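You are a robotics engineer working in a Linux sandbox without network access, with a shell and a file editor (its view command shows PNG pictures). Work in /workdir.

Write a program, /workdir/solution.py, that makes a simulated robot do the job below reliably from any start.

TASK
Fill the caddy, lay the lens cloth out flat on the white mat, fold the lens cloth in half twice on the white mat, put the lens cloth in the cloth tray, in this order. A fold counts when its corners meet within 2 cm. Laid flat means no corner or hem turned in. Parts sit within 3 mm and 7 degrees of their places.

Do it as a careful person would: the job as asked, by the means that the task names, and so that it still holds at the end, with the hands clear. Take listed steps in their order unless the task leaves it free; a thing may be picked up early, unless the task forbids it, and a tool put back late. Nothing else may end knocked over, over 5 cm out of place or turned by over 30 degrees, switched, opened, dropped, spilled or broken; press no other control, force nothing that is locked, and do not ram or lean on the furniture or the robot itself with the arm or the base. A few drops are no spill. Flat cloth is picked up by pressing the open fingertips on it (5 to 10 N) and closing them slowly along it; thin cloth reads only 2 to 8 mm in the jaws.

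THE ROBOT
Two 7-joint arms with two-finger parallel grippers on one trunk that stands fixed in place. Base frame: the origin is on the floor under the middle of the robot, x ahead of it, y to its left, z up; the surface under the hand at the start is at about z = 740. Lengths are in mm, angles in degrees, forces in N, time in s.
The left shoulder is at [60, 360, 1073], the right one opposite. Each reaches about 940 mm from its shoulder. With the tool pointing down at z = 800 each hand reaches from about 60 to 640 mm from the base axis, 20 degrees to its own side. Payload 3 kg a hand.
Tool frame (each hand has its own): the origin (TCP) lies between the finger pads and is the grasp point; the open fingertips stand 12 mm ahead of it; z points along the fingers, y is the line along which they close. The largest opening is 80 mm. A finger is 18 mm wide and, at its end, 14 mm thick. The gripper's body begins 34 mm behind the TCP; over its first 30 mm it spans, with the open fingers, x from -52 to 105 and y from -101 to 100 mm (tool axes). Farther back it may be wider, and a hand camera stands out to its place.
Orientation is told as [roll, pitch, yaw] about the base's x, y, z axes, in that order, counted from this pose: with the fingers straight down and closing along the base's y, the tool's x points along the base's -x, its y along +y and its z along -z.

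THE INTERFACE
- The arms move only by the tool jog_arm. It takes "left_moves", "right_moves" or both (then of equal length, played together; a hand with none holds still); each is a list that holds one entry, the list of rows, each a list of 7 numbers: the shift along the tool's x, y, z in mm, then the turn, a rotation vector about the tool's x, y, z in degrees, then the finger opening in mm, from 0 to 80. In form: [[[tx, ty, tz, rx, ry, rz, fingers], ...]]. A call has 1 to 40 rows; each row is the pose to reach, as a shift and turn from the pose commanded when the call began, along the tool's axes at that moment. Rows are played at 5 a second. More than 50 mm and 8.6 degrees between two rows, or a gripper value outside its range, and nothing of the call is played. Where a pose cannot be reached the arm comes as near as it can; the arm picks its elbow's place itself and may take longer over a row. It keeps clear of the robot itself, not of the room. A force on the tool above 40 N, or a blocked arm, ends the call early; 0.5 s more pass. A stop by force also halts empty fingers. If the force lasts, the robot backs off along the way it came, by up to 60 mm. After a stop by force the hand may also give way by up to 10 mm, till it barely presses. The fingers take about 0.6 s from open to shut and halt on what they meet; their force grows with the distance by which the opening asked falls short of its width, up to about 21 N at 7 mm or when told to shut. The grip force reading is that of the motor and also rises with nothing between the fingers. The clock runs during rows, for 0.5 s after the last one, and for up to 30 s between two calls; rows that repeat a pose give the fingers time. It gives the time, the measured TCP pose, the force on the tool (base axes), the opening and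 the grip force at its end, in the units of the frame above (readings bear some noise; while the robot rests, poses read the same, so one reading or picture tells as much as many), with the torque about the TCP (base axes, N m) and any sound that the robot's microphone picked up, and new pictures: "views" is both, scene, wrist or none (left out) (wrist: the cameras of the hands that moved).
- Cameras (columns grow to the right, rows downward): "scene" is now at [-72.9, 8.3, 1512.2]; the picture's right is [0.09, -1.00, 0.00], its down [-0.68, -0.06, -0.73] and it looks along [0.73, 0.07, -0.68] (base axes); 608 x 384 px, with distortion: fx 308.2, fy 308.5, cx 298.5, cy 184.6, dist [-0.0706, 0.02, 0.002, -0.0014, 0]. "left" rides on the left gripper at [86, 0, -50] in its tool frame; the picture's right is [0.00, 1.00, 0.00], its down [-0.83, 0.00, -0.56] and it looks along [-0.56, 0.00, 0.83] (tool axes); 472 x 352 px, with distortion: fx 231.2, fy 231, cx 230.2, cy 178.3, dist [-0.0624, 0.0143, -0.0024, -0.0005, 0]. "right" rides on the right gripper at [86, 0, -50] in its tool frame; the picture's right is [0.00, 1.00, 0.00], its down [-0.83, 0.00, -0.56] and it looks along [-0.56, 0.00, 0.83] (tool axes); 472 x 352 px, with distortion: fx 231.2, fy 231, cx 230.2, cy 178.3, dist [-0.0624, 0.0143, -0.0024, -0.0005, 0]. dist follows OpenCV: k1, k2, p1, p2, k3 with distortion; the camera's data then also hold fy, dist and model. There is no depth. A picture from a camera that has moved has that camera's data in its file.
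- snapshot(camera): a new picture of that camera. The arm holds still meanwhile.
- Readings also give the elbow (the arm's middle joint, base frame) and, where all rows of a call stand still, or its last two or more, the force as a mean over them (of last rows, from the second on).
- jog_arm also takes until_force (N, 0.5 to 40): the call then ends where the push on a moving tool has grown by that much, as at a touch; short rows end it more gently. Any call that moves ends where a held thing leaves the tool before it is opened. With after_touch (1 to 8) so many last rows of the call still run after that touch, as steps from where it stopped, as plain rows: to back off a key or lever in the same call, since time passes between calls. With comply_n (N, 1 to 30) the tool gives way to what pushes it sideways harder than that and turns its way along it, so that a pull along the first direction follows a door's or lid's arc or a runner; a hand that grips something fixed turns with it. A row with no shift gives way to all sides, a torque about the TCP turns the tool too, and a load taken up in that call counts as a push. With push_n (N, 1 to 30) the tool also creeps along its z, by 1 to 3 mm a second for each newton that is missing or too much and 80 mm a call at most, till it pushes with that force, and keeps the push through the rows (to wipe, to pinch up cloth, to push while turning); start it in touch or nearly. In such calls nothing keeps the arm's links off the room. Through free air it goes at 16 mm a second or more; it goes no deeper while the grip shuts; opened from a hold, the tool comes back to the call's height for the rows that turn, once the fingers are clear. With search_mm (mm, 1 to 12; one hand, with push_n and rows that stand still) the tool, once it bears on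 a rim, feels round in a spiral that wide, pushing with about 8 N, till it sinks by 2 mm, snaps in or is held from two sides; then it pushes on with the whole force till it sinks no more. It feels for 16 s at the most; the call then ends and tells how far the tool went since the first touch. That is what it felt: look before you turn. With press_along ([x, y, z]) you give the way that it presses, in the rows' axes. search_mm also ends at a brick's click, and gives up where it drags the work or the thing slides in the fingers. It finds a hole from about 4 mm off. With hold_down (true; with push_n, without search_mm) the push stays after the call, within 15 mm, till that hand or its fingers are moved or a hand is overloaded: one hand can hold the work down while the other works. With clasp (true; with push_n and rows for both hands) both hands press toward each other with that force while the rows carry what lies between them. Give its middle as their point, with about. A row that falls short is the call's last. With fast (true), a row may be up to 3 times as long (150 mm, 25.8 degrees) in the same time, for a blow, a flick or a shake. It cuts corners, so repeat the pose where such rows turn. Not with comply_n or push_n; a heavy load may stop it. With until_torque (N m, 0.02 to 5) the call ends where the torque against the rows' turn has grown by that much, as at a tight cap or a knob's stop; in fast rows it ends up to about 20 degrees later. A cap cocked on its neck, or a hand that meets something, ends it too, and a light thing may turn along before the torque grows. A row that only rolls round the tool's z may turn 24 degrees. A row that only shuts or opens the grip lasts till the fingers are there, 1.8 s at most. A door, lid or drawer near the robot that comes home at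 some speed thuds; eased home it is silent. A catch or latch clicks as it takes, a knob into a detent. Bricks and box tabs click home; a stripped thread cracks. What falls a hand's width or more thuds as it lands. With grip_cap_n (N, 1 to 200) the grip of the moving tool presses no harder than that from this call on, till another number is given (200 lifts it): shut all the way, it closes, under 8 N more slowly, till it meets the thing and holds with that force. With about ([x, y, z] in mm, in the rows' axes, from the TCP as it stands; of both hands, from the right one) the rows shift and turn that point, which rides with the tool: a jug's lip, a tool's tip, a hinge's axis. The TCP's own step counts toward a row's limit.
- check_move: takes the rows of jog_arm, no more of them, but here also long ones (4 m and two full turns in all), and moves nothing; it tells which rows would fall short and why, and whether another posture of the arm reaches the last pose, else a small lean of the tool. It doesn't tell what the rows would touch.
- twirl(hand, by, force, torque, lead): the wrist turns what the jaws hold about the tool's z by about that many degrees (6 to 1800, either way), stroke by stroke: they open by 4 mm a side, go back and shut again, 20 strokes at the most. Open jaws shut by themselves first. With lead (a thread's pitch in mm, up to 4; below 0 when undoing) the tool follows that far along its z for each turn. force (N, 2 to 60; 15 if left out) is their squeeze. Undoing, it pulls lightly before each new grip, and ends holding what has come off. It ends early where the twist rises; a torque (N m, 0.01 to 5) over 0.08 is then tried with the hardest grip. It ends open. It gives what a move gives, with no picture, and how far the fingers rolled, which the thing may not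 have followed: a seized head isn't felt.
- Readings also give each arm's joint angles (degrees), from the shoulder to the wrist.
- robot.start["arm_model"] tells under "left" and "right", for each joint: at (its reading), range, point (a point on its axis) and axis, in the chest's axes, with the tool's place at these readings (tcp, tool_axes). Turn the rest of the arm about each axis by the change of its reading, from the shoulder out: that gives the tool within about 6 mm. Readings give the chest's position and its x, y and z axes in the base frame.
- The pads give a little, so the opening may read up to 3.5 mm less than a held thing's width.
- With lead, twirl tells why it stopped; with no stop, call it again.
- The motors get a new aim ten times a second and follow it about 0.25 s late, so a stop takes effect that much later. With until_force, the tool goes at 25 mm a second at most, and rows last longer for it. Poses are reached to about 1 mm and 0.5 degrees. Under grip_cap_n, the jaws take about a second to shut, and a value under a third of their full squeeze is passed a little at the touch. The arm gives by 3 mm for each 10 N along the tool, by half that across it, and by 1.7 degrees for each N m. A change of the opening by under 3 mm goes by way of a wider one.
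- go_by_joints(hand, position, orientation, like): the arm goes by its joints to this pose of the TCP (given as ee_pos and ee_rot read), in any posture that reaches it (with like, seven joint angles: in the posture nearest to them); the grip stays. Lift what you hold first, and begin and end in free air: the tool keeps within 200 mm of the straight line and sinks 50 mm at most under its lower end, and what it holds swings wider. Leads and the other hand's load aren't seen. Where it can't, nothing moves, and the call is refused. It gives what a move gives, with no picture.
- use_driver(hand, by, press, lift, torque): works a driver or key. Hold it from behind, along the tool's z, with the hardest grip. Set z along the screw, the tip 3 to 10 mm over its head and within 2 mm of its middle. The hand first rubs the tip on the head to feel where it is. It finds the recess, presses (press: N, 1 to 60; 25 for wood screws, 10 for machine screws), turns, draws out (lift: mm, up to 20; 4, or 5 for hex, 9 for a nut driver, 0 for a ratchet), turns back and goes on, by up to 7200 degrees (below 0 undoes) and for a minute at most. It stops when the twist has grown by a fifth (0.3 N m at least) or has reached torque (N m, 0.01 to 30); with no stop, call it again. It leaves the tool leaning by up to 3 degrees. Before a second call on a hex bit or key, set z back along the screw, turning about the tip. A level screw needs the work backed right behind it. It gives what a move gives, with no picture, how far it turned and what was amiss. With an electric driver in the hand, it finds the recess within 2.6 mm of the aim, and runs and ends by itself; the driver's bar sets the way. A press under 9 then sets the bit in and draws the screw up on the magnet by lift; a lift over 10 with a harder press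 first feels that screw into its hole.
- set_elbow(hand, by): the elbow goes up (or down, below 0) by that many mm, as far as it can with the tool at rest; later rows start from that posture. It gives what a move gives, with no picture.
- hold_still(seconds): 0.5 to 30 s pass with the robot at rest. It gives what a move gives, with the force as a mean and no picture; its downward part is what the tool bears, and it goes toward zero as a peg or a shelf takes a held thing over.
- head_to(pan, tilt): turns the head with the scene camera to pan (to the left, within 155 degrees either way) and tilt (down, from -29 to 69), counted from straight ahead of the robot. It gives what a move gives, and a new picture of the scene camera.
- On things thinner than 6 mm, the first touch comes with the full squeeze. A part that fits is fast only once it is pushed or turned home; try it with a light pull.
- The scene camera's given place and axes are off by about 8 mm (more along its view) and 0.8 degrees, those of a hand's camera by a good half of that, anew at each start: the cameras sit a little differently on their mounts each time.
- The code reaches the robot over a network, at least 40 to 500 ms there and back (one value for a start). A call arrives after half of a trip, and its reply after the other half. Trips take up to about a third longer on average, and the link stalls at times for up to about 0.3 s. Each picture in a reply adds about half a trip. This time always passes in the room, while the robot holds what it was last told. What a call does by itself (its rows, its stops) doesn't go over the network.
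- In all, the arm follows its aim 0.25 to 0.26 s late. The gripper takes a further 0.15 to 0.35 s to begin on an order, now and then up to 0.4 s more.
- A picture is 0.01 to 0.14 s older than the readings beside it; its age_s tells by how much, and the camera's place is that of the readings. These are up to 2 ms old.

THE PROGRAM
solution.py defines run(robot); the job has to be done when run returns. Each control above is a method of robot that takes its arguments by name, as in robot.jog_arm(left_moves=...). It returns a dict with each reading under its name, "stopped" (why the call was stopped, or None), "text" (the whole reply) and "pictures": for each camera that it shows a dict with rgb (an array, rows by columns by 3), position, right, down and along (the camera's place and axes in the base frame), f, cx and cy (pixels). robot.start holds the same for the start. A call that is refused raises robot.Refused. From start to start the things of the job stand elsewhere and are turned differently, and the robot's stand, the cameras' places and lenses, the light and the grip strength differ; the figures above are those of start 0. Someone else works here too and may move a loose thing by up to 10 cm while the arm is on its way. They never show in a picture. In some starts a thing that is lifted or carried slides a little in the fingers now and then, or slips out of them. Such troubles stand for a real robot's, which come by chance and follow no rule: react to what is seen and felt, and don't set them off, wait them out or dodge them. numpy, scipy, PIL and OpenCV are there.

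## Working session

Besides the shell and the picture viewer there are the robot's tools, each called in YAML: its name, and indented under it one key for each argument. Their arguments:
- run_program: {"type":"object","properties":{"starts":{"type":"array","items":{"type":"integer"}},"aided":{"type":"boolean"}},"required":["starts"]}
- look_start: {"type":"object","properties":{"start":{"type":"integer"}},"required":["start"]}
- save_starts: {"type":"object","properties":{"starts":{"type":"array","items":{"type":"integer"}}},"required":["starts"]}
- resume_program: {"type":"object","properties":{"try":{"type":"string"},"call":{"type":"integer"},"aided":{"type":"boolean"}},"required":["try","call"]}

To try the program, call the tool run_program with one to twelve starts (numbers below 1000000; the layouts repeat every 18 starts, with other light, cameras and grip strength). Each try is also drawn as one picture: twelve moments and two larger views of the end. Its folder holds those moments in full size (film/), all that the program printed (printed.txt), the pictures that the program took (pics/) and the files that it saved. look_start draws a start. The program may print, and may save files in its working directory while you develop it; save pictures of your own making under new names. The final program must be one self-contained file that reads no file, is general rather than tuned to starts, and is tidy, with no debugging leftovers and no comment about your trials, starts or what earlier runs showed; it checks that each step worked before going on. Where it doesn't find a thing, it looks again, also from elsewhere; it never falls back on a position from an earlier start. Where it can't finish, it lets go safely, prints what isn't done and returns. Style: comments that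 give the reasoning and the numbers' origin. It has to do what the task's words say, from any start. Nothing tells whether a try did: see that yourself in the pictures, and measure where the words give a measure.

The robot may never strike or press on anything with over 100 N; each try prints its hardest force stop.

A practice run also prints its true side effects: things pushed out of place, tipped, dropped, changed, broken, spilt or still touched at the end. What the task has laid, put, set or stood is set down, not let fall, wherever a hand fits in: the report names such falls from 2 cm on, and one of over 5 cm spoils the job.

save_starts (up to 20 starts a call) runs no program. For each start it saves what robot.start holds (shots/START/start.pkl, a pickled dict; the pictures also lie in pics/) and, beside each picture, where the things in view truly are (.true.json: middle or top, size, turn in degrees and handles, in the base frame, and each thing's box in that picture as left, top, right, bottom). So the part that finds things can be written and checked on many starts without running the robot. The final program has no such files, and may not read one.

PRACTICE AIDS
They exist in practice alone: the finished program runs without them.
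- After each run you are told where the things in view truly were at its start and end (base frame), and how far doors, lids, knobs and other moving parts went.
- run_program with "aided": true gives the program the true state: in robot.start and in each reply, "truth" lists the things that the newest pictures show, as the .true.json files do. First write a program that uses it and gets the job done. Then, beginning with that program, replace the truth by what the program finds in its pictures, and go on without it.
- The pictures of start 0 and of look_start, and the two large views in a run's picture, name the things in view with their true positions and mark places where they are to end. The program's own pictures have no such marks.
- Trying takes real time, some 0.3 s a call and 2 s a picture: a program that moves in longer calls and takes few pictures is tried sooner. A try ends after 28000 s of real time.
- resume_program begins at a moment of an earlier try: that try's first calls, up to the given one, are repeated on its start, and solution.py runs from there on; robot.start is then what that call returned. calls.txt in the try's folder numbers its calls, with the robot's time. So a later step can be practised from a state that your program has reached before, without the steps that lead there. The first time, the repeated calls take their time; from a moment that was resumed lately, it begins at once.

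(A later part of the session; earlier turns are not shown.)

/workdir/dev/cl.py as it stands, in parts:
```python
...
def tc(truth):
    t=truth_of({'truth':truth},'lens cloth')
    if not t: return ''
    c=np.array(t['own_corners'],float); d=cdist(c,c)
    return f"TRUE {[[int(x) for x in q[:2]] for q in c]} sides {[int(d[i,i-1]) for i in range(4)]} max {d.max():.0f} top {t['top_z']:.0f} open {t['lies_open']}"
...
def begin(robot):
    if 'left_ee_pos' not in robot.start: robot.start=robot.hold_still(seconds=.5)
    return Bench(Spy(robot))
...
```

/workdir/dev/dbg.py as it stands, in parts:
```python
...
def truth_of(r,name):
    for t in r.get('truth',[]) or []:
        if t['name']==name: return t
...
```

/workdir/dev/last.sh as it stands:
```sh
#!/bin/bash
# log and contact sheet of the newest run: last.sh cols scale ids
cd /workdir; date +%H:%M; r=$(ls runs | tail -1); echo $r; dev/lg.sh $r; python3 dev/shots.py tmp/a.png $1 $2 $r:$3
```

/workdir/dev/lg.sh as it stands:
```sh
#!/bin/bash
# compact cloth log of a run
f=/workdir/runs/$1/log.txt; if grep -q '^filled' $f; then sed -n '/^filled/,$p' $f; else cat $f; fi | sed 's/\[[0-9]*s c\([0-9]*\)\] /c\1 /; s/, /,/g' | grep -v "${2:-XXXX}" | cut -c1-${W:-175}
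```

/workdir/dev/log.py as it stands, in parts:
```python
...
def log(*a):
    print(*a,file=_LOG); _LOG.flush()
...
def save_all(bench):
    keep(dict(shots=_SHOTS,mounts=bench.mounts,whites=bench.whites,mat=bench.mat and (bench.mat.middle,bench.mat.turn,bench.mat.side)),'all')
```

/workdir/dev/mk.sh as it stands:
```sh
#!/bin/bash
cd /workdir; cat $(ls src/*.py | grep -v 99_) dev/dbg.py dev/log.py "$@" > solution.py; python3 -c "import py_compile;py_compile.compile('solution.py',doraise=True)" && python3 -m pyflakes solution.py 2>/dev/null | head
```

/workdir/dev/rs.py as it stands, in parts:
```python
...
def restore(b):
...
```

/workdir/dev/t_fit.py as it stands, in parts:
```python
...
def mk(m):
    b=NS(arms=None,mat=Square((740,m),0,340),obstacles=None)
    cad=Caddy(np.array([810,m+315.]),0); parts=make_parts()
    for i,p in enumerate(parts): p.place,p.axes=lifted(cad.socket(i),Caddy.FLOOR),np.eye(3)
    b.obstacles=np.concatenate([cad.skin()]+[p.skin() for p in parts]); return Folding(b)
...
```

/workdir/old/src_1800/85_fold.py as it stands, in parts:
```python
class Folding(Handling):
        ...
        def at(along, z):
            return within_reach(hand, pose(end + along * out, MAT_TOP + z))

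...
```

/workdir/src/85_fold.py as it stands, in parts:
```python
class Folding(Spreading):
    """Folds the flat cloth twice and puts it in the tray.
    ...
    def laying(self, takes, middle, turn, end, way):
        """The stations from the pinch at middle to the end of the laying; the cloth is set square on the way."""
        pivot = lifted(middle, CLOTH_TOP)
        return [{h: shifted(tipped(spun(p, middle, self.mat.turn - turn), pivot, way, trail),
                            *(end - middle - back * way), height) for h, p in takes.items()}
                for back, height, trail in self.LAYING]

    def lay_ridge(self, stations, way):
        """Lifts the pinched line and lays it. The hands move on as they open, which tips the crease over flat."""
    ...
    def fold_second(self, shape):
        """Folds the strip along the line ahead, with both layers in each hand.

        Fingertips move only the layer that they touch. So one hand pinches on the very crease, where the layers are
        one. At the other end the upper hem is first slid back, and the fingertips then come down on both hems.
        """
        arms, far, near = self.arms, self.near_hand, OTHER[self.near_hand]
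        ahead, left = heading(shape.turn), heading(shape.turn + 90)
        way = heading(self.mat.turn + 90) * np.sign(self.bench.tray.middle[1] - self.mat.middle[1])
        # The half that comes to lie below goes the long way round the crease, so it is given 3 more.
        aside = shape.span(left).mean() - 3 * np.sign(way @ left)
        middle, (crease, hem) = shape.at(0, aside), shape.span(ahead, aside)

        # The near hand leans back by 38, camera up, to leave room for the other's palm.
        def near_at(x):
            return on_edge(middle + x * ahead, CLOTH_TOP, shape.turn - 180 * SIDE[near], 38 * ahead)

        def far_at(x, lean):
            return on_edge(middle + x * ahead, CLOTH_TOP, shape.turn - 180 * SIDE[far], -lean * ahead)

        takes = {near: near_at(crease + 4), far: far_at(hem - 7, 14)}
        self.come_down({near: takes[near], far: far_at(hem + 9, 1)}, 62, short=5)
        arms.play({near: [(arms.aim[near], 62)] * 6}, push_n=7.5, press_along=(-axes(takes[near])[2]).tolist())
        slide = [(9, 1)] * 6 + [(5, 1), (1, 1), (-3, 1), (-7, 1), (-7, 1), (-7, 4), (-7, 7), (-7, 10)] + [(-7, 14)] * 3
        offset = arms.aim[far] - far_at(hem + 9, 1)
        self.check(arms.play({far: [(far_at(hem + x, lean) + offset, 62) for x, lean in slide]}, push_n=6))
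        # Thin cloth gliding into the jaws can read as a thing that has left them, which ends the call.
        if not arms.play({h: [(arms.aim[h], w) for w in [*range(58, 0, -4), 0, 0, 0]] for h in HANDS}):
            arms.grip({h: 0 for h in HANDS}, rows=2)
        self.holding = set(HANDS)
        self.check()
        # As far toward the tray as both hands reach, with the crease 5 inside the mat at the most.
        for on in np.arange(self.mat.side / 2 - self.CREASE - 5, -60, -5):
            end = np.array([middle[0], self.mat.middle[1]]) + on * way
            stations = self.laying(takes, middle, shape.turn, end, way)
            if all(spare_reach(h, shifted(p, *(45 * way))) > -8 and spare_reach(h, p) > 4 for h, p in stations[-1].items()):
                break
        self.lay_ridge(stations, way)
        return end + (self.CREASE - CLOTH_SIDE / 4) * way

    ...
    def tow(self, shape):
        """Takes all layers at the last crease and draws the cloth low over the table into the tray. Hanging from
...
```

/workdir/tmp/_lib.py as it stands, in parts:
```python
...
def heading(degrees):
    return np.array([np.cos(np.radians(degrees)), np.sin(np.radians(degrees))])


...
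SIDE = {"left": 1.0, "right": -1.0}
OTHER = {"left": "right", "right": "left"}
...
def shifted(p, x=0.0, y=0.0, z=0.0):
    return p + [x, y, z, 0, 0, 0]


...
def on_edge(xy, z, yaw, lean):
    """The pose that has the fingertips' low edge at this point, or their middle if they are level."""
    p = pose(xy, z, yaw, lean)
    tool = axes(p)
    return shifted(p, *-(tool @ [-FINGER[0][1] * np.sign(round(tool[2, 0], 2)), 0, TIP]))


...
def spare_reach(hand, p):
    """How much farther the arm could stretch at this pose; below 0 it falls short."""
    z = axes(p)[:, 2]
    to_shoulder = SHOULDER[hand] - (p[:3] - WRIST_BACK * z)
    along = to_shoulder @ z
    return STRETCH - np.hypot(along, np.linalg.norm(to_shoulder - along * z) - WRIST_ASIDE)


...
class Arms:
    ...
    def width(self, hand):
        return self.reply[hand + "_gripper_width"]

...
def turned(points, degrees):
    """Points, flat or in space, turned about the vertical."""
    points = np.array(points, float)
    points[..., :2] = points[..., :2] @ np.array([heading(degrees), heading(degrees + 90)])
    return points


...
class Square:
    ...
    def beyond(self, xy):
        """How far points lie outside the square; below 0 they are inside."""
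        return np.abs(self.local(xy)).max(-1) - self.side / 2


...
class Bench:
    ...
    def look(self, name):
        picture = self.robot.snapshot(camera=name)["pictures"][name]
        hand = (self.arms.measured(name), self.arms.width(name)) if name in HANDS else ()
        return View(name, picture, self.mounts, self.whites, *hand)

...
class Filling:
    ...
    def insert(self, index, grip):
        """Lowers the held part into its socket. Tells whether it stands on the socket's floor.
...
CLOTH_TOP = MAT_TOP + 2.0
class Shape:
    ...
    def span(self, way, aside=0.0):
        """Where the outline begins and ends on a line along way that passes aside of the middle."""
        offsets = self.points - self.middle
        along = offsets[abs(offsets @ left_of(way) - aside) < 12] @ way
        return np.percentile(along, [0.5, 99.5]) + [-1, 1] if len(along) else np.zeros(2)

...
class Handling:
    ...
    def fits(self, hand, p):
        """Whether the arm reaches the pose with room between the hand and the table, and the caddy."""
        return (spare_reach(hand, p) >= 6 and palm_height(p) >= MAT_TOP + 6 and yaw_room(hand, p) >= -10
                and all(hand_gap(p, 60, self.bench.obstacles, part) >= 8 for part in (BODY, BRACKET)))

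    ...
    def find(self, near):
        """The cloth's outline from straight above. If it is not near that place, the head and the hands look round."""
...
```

resume_program:
  try: "048_start16"
  call: 200
  aided: true

```text
start 16: the program ran to its end; ended at 528 s after 45 calls; force stops 0; side effects: none; picture: runs/055_start16/film.png
truly, at the start (base frame, mm): air blower middle [692.0, 411.0, 794.0], turned -64.0 degrees; fluid bottle middle [668.0, 549.0, 782.0], turned -121.0 degrees; swab tube middle [655.0, 301.0, 780.0], turned 85.0 degrees; dust brush middle [741.0, 160.0, 775.0], turned 176.0 degrees; tissue pack middle [695.0, 341.0, 770.0], turned -177.0 degrees; lens cloth middle [609.0, -225.0, 757.0], its own corners [[692.0, -250.0, 741.0], [596.0, -316.0, 752.0], [563.0, -292.0, 741.0], [581.0, -95.0, 764.0]], 33% lying open; white mat top [740.0, 100.0, 742.0], turned -90.0 degrees; clean tray top [851.0, -208.0, 744.0], turned -90.0 degrees; caddy middle [810.0, 415.0, 752.0], turned -90.0 degrees
truly, at the end (base frame, mm): air blower middle [810.0, 508.0, 802.0], turned -64.0 degrees; fluid bottle middle [809.0, 453.0, 790.0], turned -121.0 degrees; swab tube middle [809.0, 406.0, 788.0], turned 85.0 degrees; dust brush middle [810.0, 363.0, 781.0], turned 175.0 degrees; tissue pack middle [809.0, 321.0, 778.0], turned 180.0 degrees; lens cloth middle [645.0, -184.0, 744.0], its own corners [[695.0, -107.0, 742.0], [698.0, -121.0, 741.0], [712.0, -131.0, 743.0], [701.0, -110.0, 742.0]], 27% lying open; white mat top [740.0, 100.0, 742.0], turned -90.0 degrees; clean tray top [851.0, -208.0, 744.0], turned -90.0 degrees; cloth tray middle [851.0, -208.0, 750.0], turned -90.0 degrees
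193
```

```bash
cd /workdir; W=220 dev/last.sh 4 0.55 2,5,8,11,4,7,10,13
```

```text
18:25
055_start16
c4 SEE shot 1 a0.257 at [651,77] t0 [152,148] blunt 30 hems 0  TRUE [[714,142],[710,133],[723,140],[724,147]] sides [11,9,14,7] max 20 top 765 open 0.28
back(bot,in,in,top) [-12,-2,2,-4] side [-9,-5,5,4] max 20
{'opening': 30,'roll': 1,'force': 12}
  shut shot 2 w2.5 back(bot,in,in,top) [-13,-2,2,-21] side [-9,-4,4,8] max 23
  towed shot 3 back(bot,in,in,top) [-13,-2,2,-21] side [-5,-4,4,8] max 24
  free shot 4 back(bot,in,in,top) [-14,-1,1,-20] side [-5,-4,4,9] max 23 [150. 156.] 0
{'opening': 40,'roll': 15,'force': 6}
  shut shot 5 w2.1 back(bot,in,in,top) [-19,-2,2,-21] side [-3,-4,4,9] max 24
  towed shot 6 back(bot,in,in,top) [-15,-2,2,-20] side [-2,-4,4,9] max 23
  free shot 7 back(bot,in,in,top) [-15,-2,2,-19] side [-2,-4,4,9] max 22 [148. 157.] 2
{'opening': 24,'roll': 6,'force': 8}
  shut shot 8 w1.9 back(bot,in,in,top) [-13,0,0,-23] side [0,-2,2,9] max 26
  towed shot 9 back(bot,in,in,top) [-13,0,0,-21] side [-1,-2,2,10] max 25
  free shot 10 back(bot,in,in,top) [-13,0,0,-21] side [-1,-2,2,10] max 25 [150. 153.] 2
{'opening': 46,'roll': 1,'force': 16}
  shut shot 11 w5.7 back(bot,in,in,top) [-15,1,-1,-21] side [-2,-2,2,12] max 26
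  towed shot 12 back(bot,in,in,top) [-12,1,-1,-23] side [0,-3,3,13] max 29
  free shot 13 back(bot,in,in,top) [-12,2,-2,-23] side [0,-3,3,13] max 29 [150. 151.] 6
```

View /workdir/tmp/a.png

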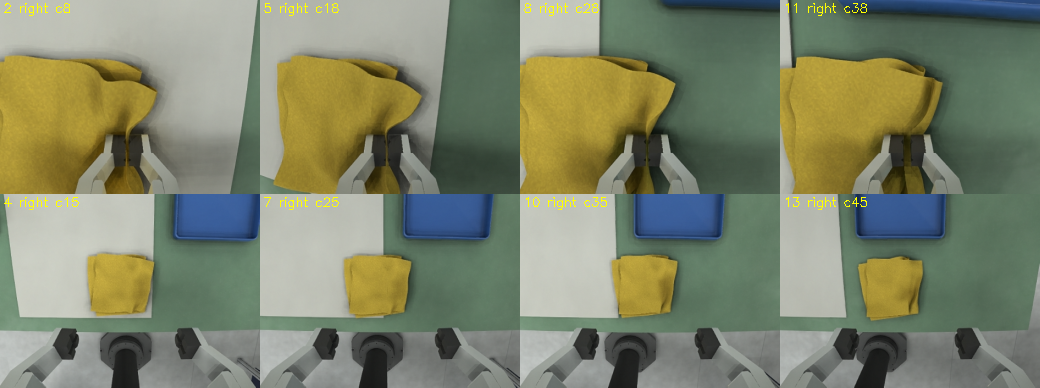

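```bash
cd /workdir; python3 - <<'E'
p='src/85_fold.py'; s=open(p).read()
s=s.replace('''        way = heading(self.mat.turn + 90) * np.sign(self.bench.tray.middle[1] - self.mat.middle[1])
''','''        # Laid away from the tray, the cloth has its open edge toward it.
        way = heading(self.mat.turn + 90) * np.sign(self.mat.middle[1] - self.bench.tray.middle[1])
''')
a=s.index('        # As far toward the tray as both'); b=s.index('        self.lay_ridge(stations, way)')
s=s[:a]+'''        # Ending 15 past the mat's middle, the hems touch down just on the mat.
        for on in sorted(range(-35, 130, 10), key=lambda on: abs(on - 15)):
            end = np.array([middle[0], self.mat.middle[1]]) + on * way
            stations = self.laying(takes, middle, shape.turn, end, way)
            if all(self.fits(h, p) and self.fits(h, shifted(p, *(45 * way))) for s in stations for h, p in s.items()):
                break
'''+s[b:]
open(p,'w').write(s)
E
cat > dev/t_fit2.py <<'E'
import sys; sys.path.insert(0,'/workdir/dev')
from t_fit import *
for m in (100,200,250,-200):
    f=mk(m); far=f.near_hand; near=OTHER[far]; middle=np.array([653.,m-20]); u=np.array([1.,0]); way=np.array([0,1.])
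    takes={near:on_edge(middle-66*u,CLOTH_TOP,-180*SIDE[near],38*u),far:on_edge(middle+63*u,CLOTH_TOP,-180*SIDE[far],-14*u)}
    print(m,[round(spare_reach(h,p)) for h,p in takes.items()],[on for on in range(-35,130,10) if all(f.fits(h,p) and f.fits(h,shifted(p,*(45*way))) for s in f.laying(takes,middle,0,np.array([653.,m+on]),way) for h,p in s.items())])
E
python3 dev/t_fit2.py
cat > dev/y5.py <<'E'
def run(robot):
    b=begin(robot); A=b.arms; restore(b)
    try:
        f=Folding(b); s=f.find(np.array([680,80.])); xy=f.fold_second(s); s=f.find(xy)
    except (Trouble,Mishap) as e: print('TROUBLE',e); b.look('left'); b.look('right')
    finally: save_all(b); print(round(time.time()-_T0))
E
dev/mk.sh dev/cl.py dev/rs.py dev/y5.py
```

```text
100 [174, 44] [-25, -15, -5, 5, 15, 25, 35, 45, 55, 65, 75, 85, 95, 105, 115, 125]
200 [104, 75] [-35, -25, -15, -5, 5, 15, 25, 35, 45, 55]
250 [65, 85] [-35, -25, -15, -5, 5]
-200 [73, 83] [5, 15, 25, 35, 45, 55, 65, 75, 85, 95, 105, 115, 125]
```

resume_program:
  try: "031_start16"
  call: 178
  aided: true

```text
start 16: the program ran to its end; ended at 443 s after 19 calls; force stops 0; side effects: none; picture: runs/056_start16/film.png
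truly, at the start (base frame, mm): air blower middle [692.0, 411.0, 794.0], turned -64.0 degrees; fluid bottle middle [668.0, 549.0, 782.0], turned -121.0 degrees; swab tube middle [655.0, 301.0, 780.0], turned 85.0 degrees; dust brush middle [741.0, 160.0, 775.0], turned 176.0 degrees; tissue pack middle [695.0, 341.0, 770.0], turned -177.0 degrees; lens cloth middle [609.0, -225.0, 757.0], its own corners [[692.0, -250.0, 741.0], [596.0, -316.0, 752.0], [563.0, -292.0, 741.0], [581.0, -95.0, 764.0]], 33% lying open; white mat top [740.0, 100.0, 742.0], turned -90.0 degrees; clean tray top [851.0, -208.0, 744.0], turned -90.0 degrees; caddy middle [810.0, 415.0, 752.0], turned -90.0 degrees
truly, at the end (base frame, mm): air blower middle [810.0, 508.0, 802.0], turned -64.0 degrees; fluid bottle middle [809.0, 453.0, 790.0], turned -121.0 degrees; swab tube middle [809.0, 406.0, 788.0], turned 85.0 degrees; dust brush middle [810.0, 363.0, 781.0], turned 175.0 degrees; tissue pack middle [809.0, 321.0, 778.0], turned 180.0 degrees; lens cloth middle [682.0, 96.0, 749.0], its own corners [[744.0, 19.0, 743.0], [742.0, 24.0, 746.0], [729.0, 32.0, 743.0], [726.0, 23.0, 743.0]], 25% lying open; white mat top [740.0, 100.0, 742.0], turned -90.0 degrees; clean tray top [851.0, -208.0, 744.0], turned -90.0 degrees
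108
```

```bash
cd /workdir; W=220 dev/last.sh 3 0.8 1-3; tail -2 runs/$(ls runs | tail -1)/calls.txt
```

```text
18:29
056_start16
c4 SEE shot 1 a0.480 at [683,79] t1 [142,278] blunt 13 hems 2  TRUE [[747,-61],[749,-59],[746,215],[747,212]] sides [273,3,274,3] max 276 top 752 open 0.51
  > fold_second c4
c9 !! jog_arm stopped: stopped in row 12 (left hand): the held thing left the tool; the commanded pose is now the measured one
c19 SEE shot 2 a0.239 at [683,98] t-4 [137,150] blunt 23 hems 0  TRUE [[744,19],[742,24],[729,32],[726,23]] sides [18,6,15,9] max 20 top 769 open 0.25
196 442.7 s jog_arm
197 442.9 s snapshot
```

View /workdir/tmp/a.png

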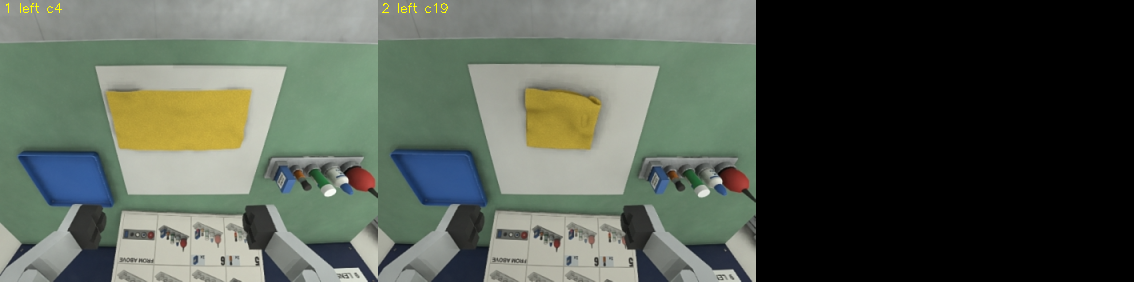

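```bash
cd /workdir; python3 - <<'E'
p='src/85_fold.py'; s=open(p).read()
a=s.index('        # The half that comes to lie below'); b=s.index('        takes = {near: near_at')
s=s[:a]+'''        aside = shape.span(left).mean()
        middle, (crease, hem) = shape.at(0, aside), shape.span(ahead, aside)
        # The half that comes to lie below goes the long way round the bend at the fingertips, the more so where the
        # first crease makes the cloth thick. The pinches are set back by half of what it loses.
        near_line, far_line = middle - 12 * way, middle - 5.5 * way

        # The near hand leans back by 38, camera up, to leave room for the other's palm.
        def near_at(x):
            return on_edge(near_line + x * ahead, CLOTH_TOP, shape.turn - 180 * SIDE[near], 38 * ahead)

        def far_at(x, lean):
            return on_edge(far_line + x * ahead, CLOTH_TOP, shape.turn - 180 * SIDE[far], -lean * ahead)

'''+s[b:]
open(p,'w').write(s)
E
cat > dev/y6.py <<'E'
def rel(truth,facing):
    c=np.array(truth_of({'truth':truth},'lens cloth')['own_corners'],float); l=turned(c[:,:2]-c[[0,3],:2].mean(0),-facing)
    return f"fwd(c1,c0,c3,c2) {(l[[1,0,3,2],0]).round().astype(int).tolist()} side {l[[1,0,3,2],1].round().astype(int).tolist()} z {c[[1,0,3,2],2].astype(int).tolist()} max {cdist(c,c).max():.0f}"
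def run(robot):
    b=begin(robot); A=b.arms; restore(b)
    try:
        f=Folding(b); s=f.find(np.array([680,80.])); xy=f.fold_second(s); s=f.find(xy); log(rel(_SHOTS[-1]['truth'],-90))
        c=f.carry
        def jaw_log(tag):
            v=b.look('right'); log(tag,v.shot,'w',A.width('right'),rel(v.truth,A.aim['right'][3]-270))
        def carry(ways,**k):
            if len(ways.get('right',[]))<15: return c(ways,**k)
            w=ways['right']; n=len(w); jaw_log('start')
            for i in range(5):
                part=w[i*n//5:(i+1)*n//5]; c({'right':part},**k); jaw_log('tow')
        f.carry=carry
        f.tow(s); s=f.find(b.tray.middle); log(b.tray.middle,b.tray.beyond(s.rim).max())
    except (Trouble,Mishap) as e: print('TROUBLE',e); b.look('left'); b.look('right')
    finally: save_all(b); print(round(time.time()-_T0))
E
dev/mk.sh dev/cl.py dev/rs.py dev/y6.py
```

```text
(no output)
```

resume_program:
  try: "031_start16"
  call: 178
  aided: true

```text
start 16: the program ran to its end; ended at 489 s after 40 calls; force stops 0; side effects: none; picture: runs/057_start16/film.png
truly, at the start (base frame, mm): air blower middle [692.0, 411.0, 794.0], turned -64.0 degrees; fluid bottle middle [668.0, 549.0, 782.0], turned -121.0 degrees; swab tube middle [655.0, 301.0, 780.0], turned 85.0 degrees; dust brush middle [741.0, 160.0, 775.0], turned 176.0 degrees; tissue pack middle [695.0, 341.0, 770.0], turned -177.0 degrees; lens cloth middle [609.0, -225.0, 757.0], its own corners [[692.0, -250.0, 741.0], [596.0, -316.0, 752.0], [563.0, -292.0, 741.0], [581.0, -95.0, 764.0]], 33% lying open; white mat top [740.0, 100.0, 742.0], turned -90.0 degrees; clean tray top [851.0, -208.0, 744.0], turned -90.0 degrees; caddy middle [810.0, 415.0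, 752.0], turned -90.0 degrees
truly, at the end (base frame, mm): air blower middle [810.0, 508.0, 802.0], turned -64.0 degrees; fluid bottle middle [809.0, 453.0, 790.0], turned -121.0 degrees; swab tube middle [809.0, 406.0, 788.0], turned 85.0 degrees; dust brush middle [810.0, 363.0, 781.0], turned 175.0 degrees; tissue pack middle [809.0, 321.0, 778.0], turned 180.0 degrees; lens cloth middle [855.0, -201.0, 756.0], its own corners [[908.0, -280.0, 745.0], [920.0, -275.0, 745.0], [863.0, -110.0, 764.0], [909.0, -242.0, 745.0]], 27% lying open; white mat top [740.0, 100.0, 742.0], turned -90.0 degrees; clean tray top [851.0, -208.0, 744.0], turned -90.0 degrees; cloth tray middle [851.0, -208.0, 750.0], turned -90.0 degrees
230
```

```bash
cd /workdir; W=220 dev/last.sh 4 0.6 2,4-10
```

```text
18:35
057_start16
c4 SEE shot 1 a0.480 at [683,79] t1 [142,278] blunt 13 hems 2  TRUE [[747,-61],[749,-59],[746,215],[747,212]] sides [273,3,274,3] max 276 top 752 open 0.51
  > fold_second c4
c18 SEE shot 2 a0.236 at [677,107] t-11 [138,147] blunt 34 hems 0  TRUE [[728,24],[731,38],[721,36],[733,29]] sides [7,14,10,13] max 14 top 771 open 0.26
fwd(c1,c0,c3,c2) [-12,2,-2,-10] side [1,-3,3,-9] z [745,743,743,743] max 14
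  > tow c18
   c24 off right [674,75,773,169,26,-4] [-2,0,-10,0,0,0] [46,55,-11,86,-26,22,-105]
start 4 w 2.7 fwd(c1,c0,c3,c2) [-15,-1,1,-2] side [12,-8,8,13] z [783,763,744,743] max 42
tow 5 w 2.7 fwd(c1,c0,c3,c2) [-23,-3,3,-33] side [19,-2,2,-21] z [801,775,744,743] max 71
tow 6 w 2.7 fwd(c1,c0,c3,c2) [-24,-1,1,-79] side [18,1,-1,-9] z [802,774,743,743] max 85
tow 7 w 2.7 fwd(c1,c0,c3,c2) [-35,-4,4,-150] side [25,11,-11,-5] z [829,793,750,743] max 155
tow 8 w 2.7 fwd(c1,c0,c3,c2) [-25,0,0,-155] side [17,4,-4,-27] z [829,798,751,743] max 167
tow 9 w 2.7 fwd(c1,c0,c3,c2) [1,16,-16,-151] side [9,-8,8,-33] z [794,772,748,763] max 169
c40 SEE shot 10 a0.239 at [858,-191] t0 [126,180] blunt 56 hems 0  TRUE [[908,-280],[920,-275],[863,-110],[909,-242]] sides [38,13,175,141] max 177 top 790 open 0.27
[ 848. -208.] 13.262184671160256
```

View /workdir/tmp/a.png

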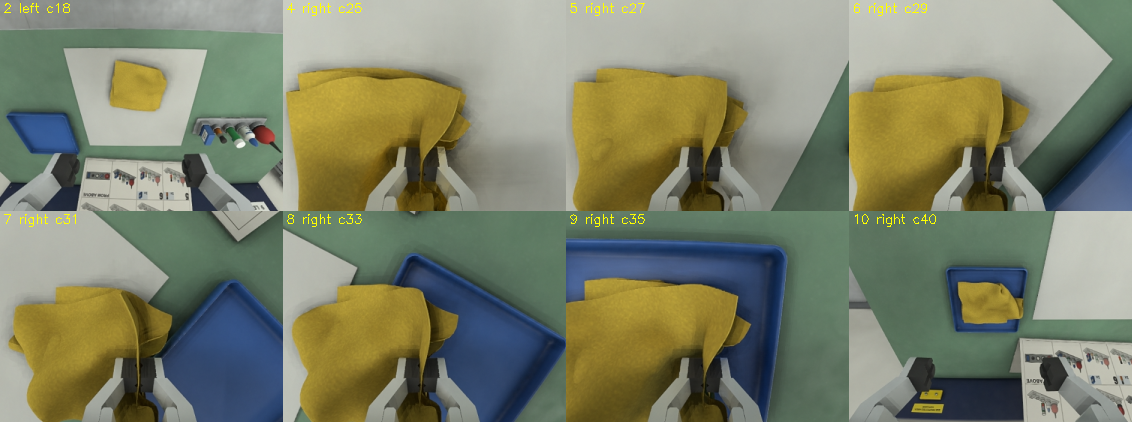

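```bash
cd /workdir; wc -l src/*.py dev/*.py dev/*.sh; cat src/85_fold.py
```

```text
    42 src/00_head.py
   210 src/10_arms.py
   164 src/20_view.py
   134 src/30_mat.py
   289 src/40_parts.py
    66 src/50_bench.py
   471 src/60_caddy.py
   108 src/70_sheet.py
   349 src/80_cloth.py
   211 src/85_fold.py
    12 src/99_main.py
    51 dev/cadlog.py
    50 dev/cl.py
    16 dev/dbg.py
    30 dev/e1.py
    28 dev/e2.py
     7 dev/e3.py
    10 dev/e4.py
    71 dev/explib.py
    17 dev/load.py
    39 dev/log.py
    15 dev/mont.py
     8 dev/r16.py
    20 dev/restore.py
    12 dev/rs.py
    32 dev/shots.py
    16 dev/t_box.py
    16 dev/t_cal.py
    21 dev/t_cal2.py
    23 dev/t_col.py
    18 dev/t_fit.py
     6 dev/t_fit2.py
    28 dev/t_geo.py
    33 dev/t_geo2.py
    28 dev/t_lie.py
    30 dev/t_parts.py
    21 dev/t_plan.py
    27 dev/t_slip.py
    14 dev/t_sw.py
    12 dev/tab.py
    29 dev/x1.py
    24 dev/x10.py
    17 dev/x11.py
    16 dev/x12.py
    15 dev/x13.py
    15 dev/x14.py
    16 dev/x15.py
    24 dev/x16.py
    23 dev/x17.py
    19 dev/x18.py
    22 dev/x19.py
    23 dev/x2.py
    18 dev/x3.py
     9 dev/x4.py
    15 dev/x5.py
    16 dev/x6.py
    27 dev/x7.py
    19 dev/x8.py
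    20 dev/x9.py
    54 dev/xs.py
    23 dev/y1.py
    22 dev/y2.py
    19 dev/y3.py
    31 dev/y4.py
     6 dev/y5.py
    19 dev/y6.py
     3 dev/last.sh
     3 dev/lg.sh
     2 dev/mk.sh
  3304 total


class Folding(Spreading):
    """Folds the flat cloth twice and puts it in the tray.

    For a fold both hands pinch the middle line and lift it, so that the halves hang side by side and their ends meet
    by their own weight. Then they are laid down together.
    """

    # For laying halves 140 long: how far the fingertips are short of their goal, how high, and how far they trail
    # the hand. Trailing fingers hold the crease as it is going to lie, which keeps the layers in line.
    LAYING = ((180, 156, 22), (180, 124, 22), (120, 91, 22), (25, 31, 8), (0, 8, 0))
    CREASE = 24.0       # the crease comes to lie this far beyond the fingertips

    def run(self):
        """Goes on from how the cloth is seen to lie. A step that has spoilt it leads back to spreading."""
        stages = ((None, self.spread), (self.is_flat, self.fold_first), (self.is_halved, self.fold_second),
                  (self.is_quartered, self.tow), (self.is_stowed, None))
        stage, near = 0, Shape(self.bench.first_views[0])
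        near = near.middle if near.found else self.place
        for _ in range(40):
            try:
                shape = self.find(near)
                near = shape.middle
                stage = next((s for s in (stage + 1, stage) if s and stages[s][0](shape)), 0)
                if stages[stage][1] is None:
                    return
                near = stages[stage][1](shape)
            except Mishap:
                near = self.place if self.holding else near
                self.put_down()
        raise Trouble("the cloth would not lie as it should")

    def on_mat(self, shape):
        return self.mat.beyond(shape.rim).max() < 1

    def is_flat(self, shape):
        return (self.on_mat(shape) and shape.is_oblong(272, 292, 0.94) and shape.blunt() < 22
                and abs(shape.turn - self.mat.turn) < 8 and shape.middle[0] < self.place[0] + 20)

    def is_halved(self, shape):
        return self.on_mat(shape) and shape.is_oblong((130, 268), (154, 292), 0.9) and abs(shape.turn) < 12

    def is_quartered(self, shape):
        return self.on_mat(shape) and shape.is_oblong(130, 158, 0.85) and abs(shape.turn) < 20

    def is_stowed(self, shape):
        return self.bench.tray.beyond(shape.rim).max() < 8 and shape.is_oblong(120, 172, 0.78)

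    # ---- folding

    def laying(self, takes, middle, turn, end, way):
        """The stations from the pinch at middle to the end of the laying; the cloth is set square on the way."""
        pivot = lifted(middle, CLOTH_TOP)
        return [{h: shifted(tipped(spun(p, middle, self.mat.turn - turn), pivot, way, trail),
                            *(end - middle - back * way), height) for h, p in takes.items()}
                for back, height, trail in self.LAYING]

    def lay_ridge(self, stations, way):
        """Lifts the pinched line and lays it. The hands move on as they open, which tips the crease over flat."""
        self.lift(HANDS, 50, step=15)
        self.together({h: shifted(self.arms.aim[h], z=115) for h in HANDS}, step=20, rest=2)
        self.together(stations[0], step=25, turn=4, rest=3)
        self.together(*stations[1:], step=20, turn=4, rest=1)
        self.holding = set()
        steps = ((0, 10), (0, 20), (8, 30), (18, 40), (28, 50), (38, 50), (45, 50), (45, 50))
        self.arms.play({h: [(shifted(p, *(on * way)), opening) for on, opening in steps] for h, p in stations[-1].items()})
        self.lift(HANDS, 100, step=30)

    def fold_first(self, shape):
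        """Folds along the line across the table, by a pinch 22 inside either side hem."""
        spans = {h: shape.span(heading(shape.turn), SIDE[h] * (shape.size[1] / 2 - 22)) for h in HANDS}
        middle = shape.at(np.mean(list(spans.values())), 0)
        ends = shape.span(heading(shape.turn + 90))
        takes = {h: self.touching(h, middle + (hem - 22 * SIDE[h]) * heading(shape.turn + 90), [shape.turn - 90 * SIDE[h]])
                 for h, hem in zip(("right", "left"), ends)}
        self.pinch(takes, opening=62)
        # The crease goes 12 inside the mat's near edge, for the far hand's reach in the second fold.
        way = -heading(self.mat.turn)
        end = np.array([self.mat.middle[0] - self.mat.side / 2 + 12 + self.CREASE, self.place[1]])
        self.lay_ridge(self.laying(takes, middle, shape.turn, end, way), way)
        return end + [CLOTH_SIDE / 4 - self.CREASE, 0]

    def fold_second(self, shape):
        """Folds the strip along the line ahead, with both layers in each hand.

        Fingertips move only the layer that they touch. So one hand pinches on the very crease, where the layers are
        one. At the other end the upper hem is first slid back, and the fingertips then come down on both hems.
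        """
        arms, far, near = self.arms, self.near_hand, OTHER[self.near_hand]
        ahead, left = heading(shape.turn), heading(shape.turn + 90)
        # Laid away from the tray, the cloth has its open edge toward it.
        way = heading(self.mat.turn + 90) * np.sign(self.mat.middle[1] - self.bench.tray.middle[1])
        aside = shape.span(left).mean()
        middle, (crease, hem) = shape.at(0, aside), shape.span(ahead, aside)
        # The half that comes to lie below goes the long way round the bend at the fingertips, the more so where the
        # first crease makes the cloth thick. The pinches are set back by half of what it loses.
        near_line, far_line = middle - 12 * way, middle - 5.5 * way

        # The near hand leans back by 38, camera up, to leave room for the other's palm.
        def near_at(x):
            return on_edge(near_line + x * ahead, CLOTH_TOP, shape.turn - 180 * SIDE[near], 38 * ahead)

        def far_at(x, lean):
            return on_edge(far_line + x * ahead, CLOTH_TOP, shape.turn - 180 * SIDE[far], -lean * ahead)

        takes = {near: near_at(crease + 4), far: far_at(hem - 7, 14)}
        self.come_down({near: takes[near], far: far_at(hem + 9, 1)}, 62, short=5)
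        arms.play({near: [(arms.aim[near], 62)] * 6}, push_n=7.5, press_along=(-axes(takes[near])[2]).tolist())
        slide = [(9, 1)] * 6 + [(5, 1), (1, 1), (-3, 1), (-7, 1), (-7, 1), (-7, 4), (-7, 7), (-7, 10)] + [(-7, 14)] * 3
        offset = arms.aim[far] - far_at(hem + 9, 1)
        self.check(arms.play({far: [(far_at(hem + x, lean) + offset, 62) for x, lean in slide]}, push_n=6))
        # Thin cloth gliding into the jaws can read as a thing that has left them, which ends the call.
        if not arms.play({h: [(arms.aim[h], w) for w in [*range(58, 0, -4), 0, 0, 0]] for h in HANDS}):
            arms.grip({h: 0 for h in HANDS}, rows=2)
        self.holding = set(HANDS)
        self.check()
        # Ending 15 past the mat's middle, the hems touch down just on the mat.
        for on in sorted(range(-35, 130, 10), key=lambda on: abs(on - 15)):
            end = np.array([middle[0], self.mat.middle[1]]) + on * way
            stations = self.laying(takes, middle, shape.turn, end, way)
            if all(self.fits(h, p) and self.fits(h, shifted(p, *(45 * way))) for s in stations for h, p in s.items()):
                break
        self.lay_ridge(stations, way)
        return end + (self.CREASE - CLOTH_SIDE / 4) * way

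    # ---- to the tray

    TRAIL = 65.0        # the towed cloth turns like a trailer whose axle is this far behind the grip
    AHEAD = 42.0        # the grip is this far ahead of the cloth's middle
    ROLL, PRESS = 1.0, 16.0

    def tow(self, shape):
        """Takes all layers at the last crease and draws the cloth low over the table into the tray. Hanging from
        one hand it would lose its shape."""
        arms, hand = self.arms, "right" if self.bench.tray.middle[1] < self.mat.middle[1] else "left"
        tray = self.find_tray(hand, shape.middle)
        facing = shape.turn + 90 * SIDE[hand]
        out, opening = heading(facing), 46.0
        # The outer fingertip comes down 6 outside the crease and pushes it up against the inner one.
        grip = shape.middle + (shape.span(out)[1] + 6 - opening) * out
        way, lean = self.tow_way(hand, grip, facing, tray)
        take = self.towing(hand, lean, grip + opening / 2 * out, CLOTH_TOP, facing, self.ROLL)
        self.come_down({hand: take}, opening, short=8)
        openings = [opening] * 7 + list(np.arange(opening - 4, 0, -4)) + [0, 0, 0]
        # The hand moves as the fingers close, a row later as they do, so that the inner one stands still.
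        rows = [(shifted(arms.aim[hand], *((before - opening) / 2 * out)), now)
                for now, before in zip(openings, [opening] + openings)]
        done = arms.play({hand: rows}, push_n=self.PRESS, press_along=(-axes(take)[2]).tolist())
        self.holding.add(hand)
        self.check(done)
        self.lift([hand], 14)
        self.carry({hand: [self.towing(hand, lean, *station) for station in way]}, step=25, turn=6, rest=1)
        self.holding = set()
        end, on = arms.aim[hand], heading(way[-1][2])
        steps = ((0, 8), (0, 16), (4, 22), (9, 28), (14, 28), (14, 28))
        arms.play({hand: [(shifted(end, *(x * on)), opening) for x, opening in steps]})
        self.lift([hand], 80)
        return tray.middle

    @staticmethod
    def towing(hand, lean, xy, z, facing, roll=0.0):
        """The fingers close across the crease and lean along it, camera up, for the reach."""
        lean_way = heading(facing - 90 * SIDE[hand])
        return on_edge(xy, z, facing - 270 * SIDE[hand], lean * lean_way - roll * heading(facing))

    def find_tray(self, hand, beside):
        """The tray is loose, so it is looked for anew."""
        for offset in ((-40, 0), (-100, 120), (-100, -120)):
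            tray = find_tray([self.view_from_above(hand, self.bench.tray.middle + offset, beside=beside)])
            if tray is not None:
                self.bench.tray = tray
                return tray
        raise Trouble("the cloth tray was not found")

    def trailed(self, curve, facing):
        """Stations (place, height, the way the crease faces) along a curve. The hand turns just as the cloth does:
        a twist from the fingers would fan the layers out."""
        gone = np.r_[0, np.cumsum(np.linalg.norm(np.diff(curve, axis=0), axis=1))]
        way, axle = [], curve[0] - self.TRAIL * heading(facing)
        for s in np.linspace(0, gone[-1], int(gone[-1] / 12) + 2)[1:]:
            xy = np.array([np.interp(s, gone, c) for c in curve.T])
            axle = xy - self.TRAIL * unit(xy - axle)
            # 30 over the rim, the crease's drooping ends still clear it.
            z = np.interp(gone[-1] - s, (0, 10, 70, 170, 230), TRAY_RIM + np.array([-4, 0, 30, 30, 5]))
            way.append((xy, min(z, CLOTH_TOP + 6 + s / 2.5), azimuth(xy - axle)))
        return way

    def tow_way(self, hand, grip, facing, tray):
        """Of the curves within reach, the one that leaves the cloth best inside the tray; and the hand's lean."""
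        entry, t = facing + wrap(tray.turn - facing, 90), np.linspace(0, 1, 60)[:, None]
        square = spread((74, 148), (74, 148)) - [self.AHEAD, 0]
        plans = []
        for askew, short, run_in, over in itertools.product(range(-16, 17, 8), (0, 7, 14, 22, 32), (50, 90, 130, 170),
                                                            (-30, -15, 0, 15, 30)):
            end = tray.middle + self.AHEAD * heading(entry + askew) - short * outward(hand, tray.middle)
            points = grip, grip + 40 * heading(facing), end - run_in * heading(entry + askew + over), end
            way = self.trailed(sum(k * (1 - t) ** (3 - i) * t ** i * p
                                   for i, (k, p) in enumerate(zip((1, 3, 3, 1), points))), facing)
            turns = [station[2] for station in way]
            # Room of 10 to the walls is worth having; a little less of it is worth less turning.
            outside = max(tray.beyond(end + turned(square, turns[-1])).max(), -13)
            plans.append((outside + np.abs(np.diff(turns)).sum() / 15, way))
        for _, way in sorted(plans, key=lambda plan: plan[0]):
            def reaches(lean):
                poses = (self.towing(hand, lean, *station) for station in way[::-2])
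                return all(spare_reach(hand, p) > 3 and yaw_room(hand, p) > -40 for p in poses)

            if reaches(38):
                return way, next(lean for lean in (26, 32, 38) if reaches(lean))
        raise Trouble("the cloth tray is out of reach")
```

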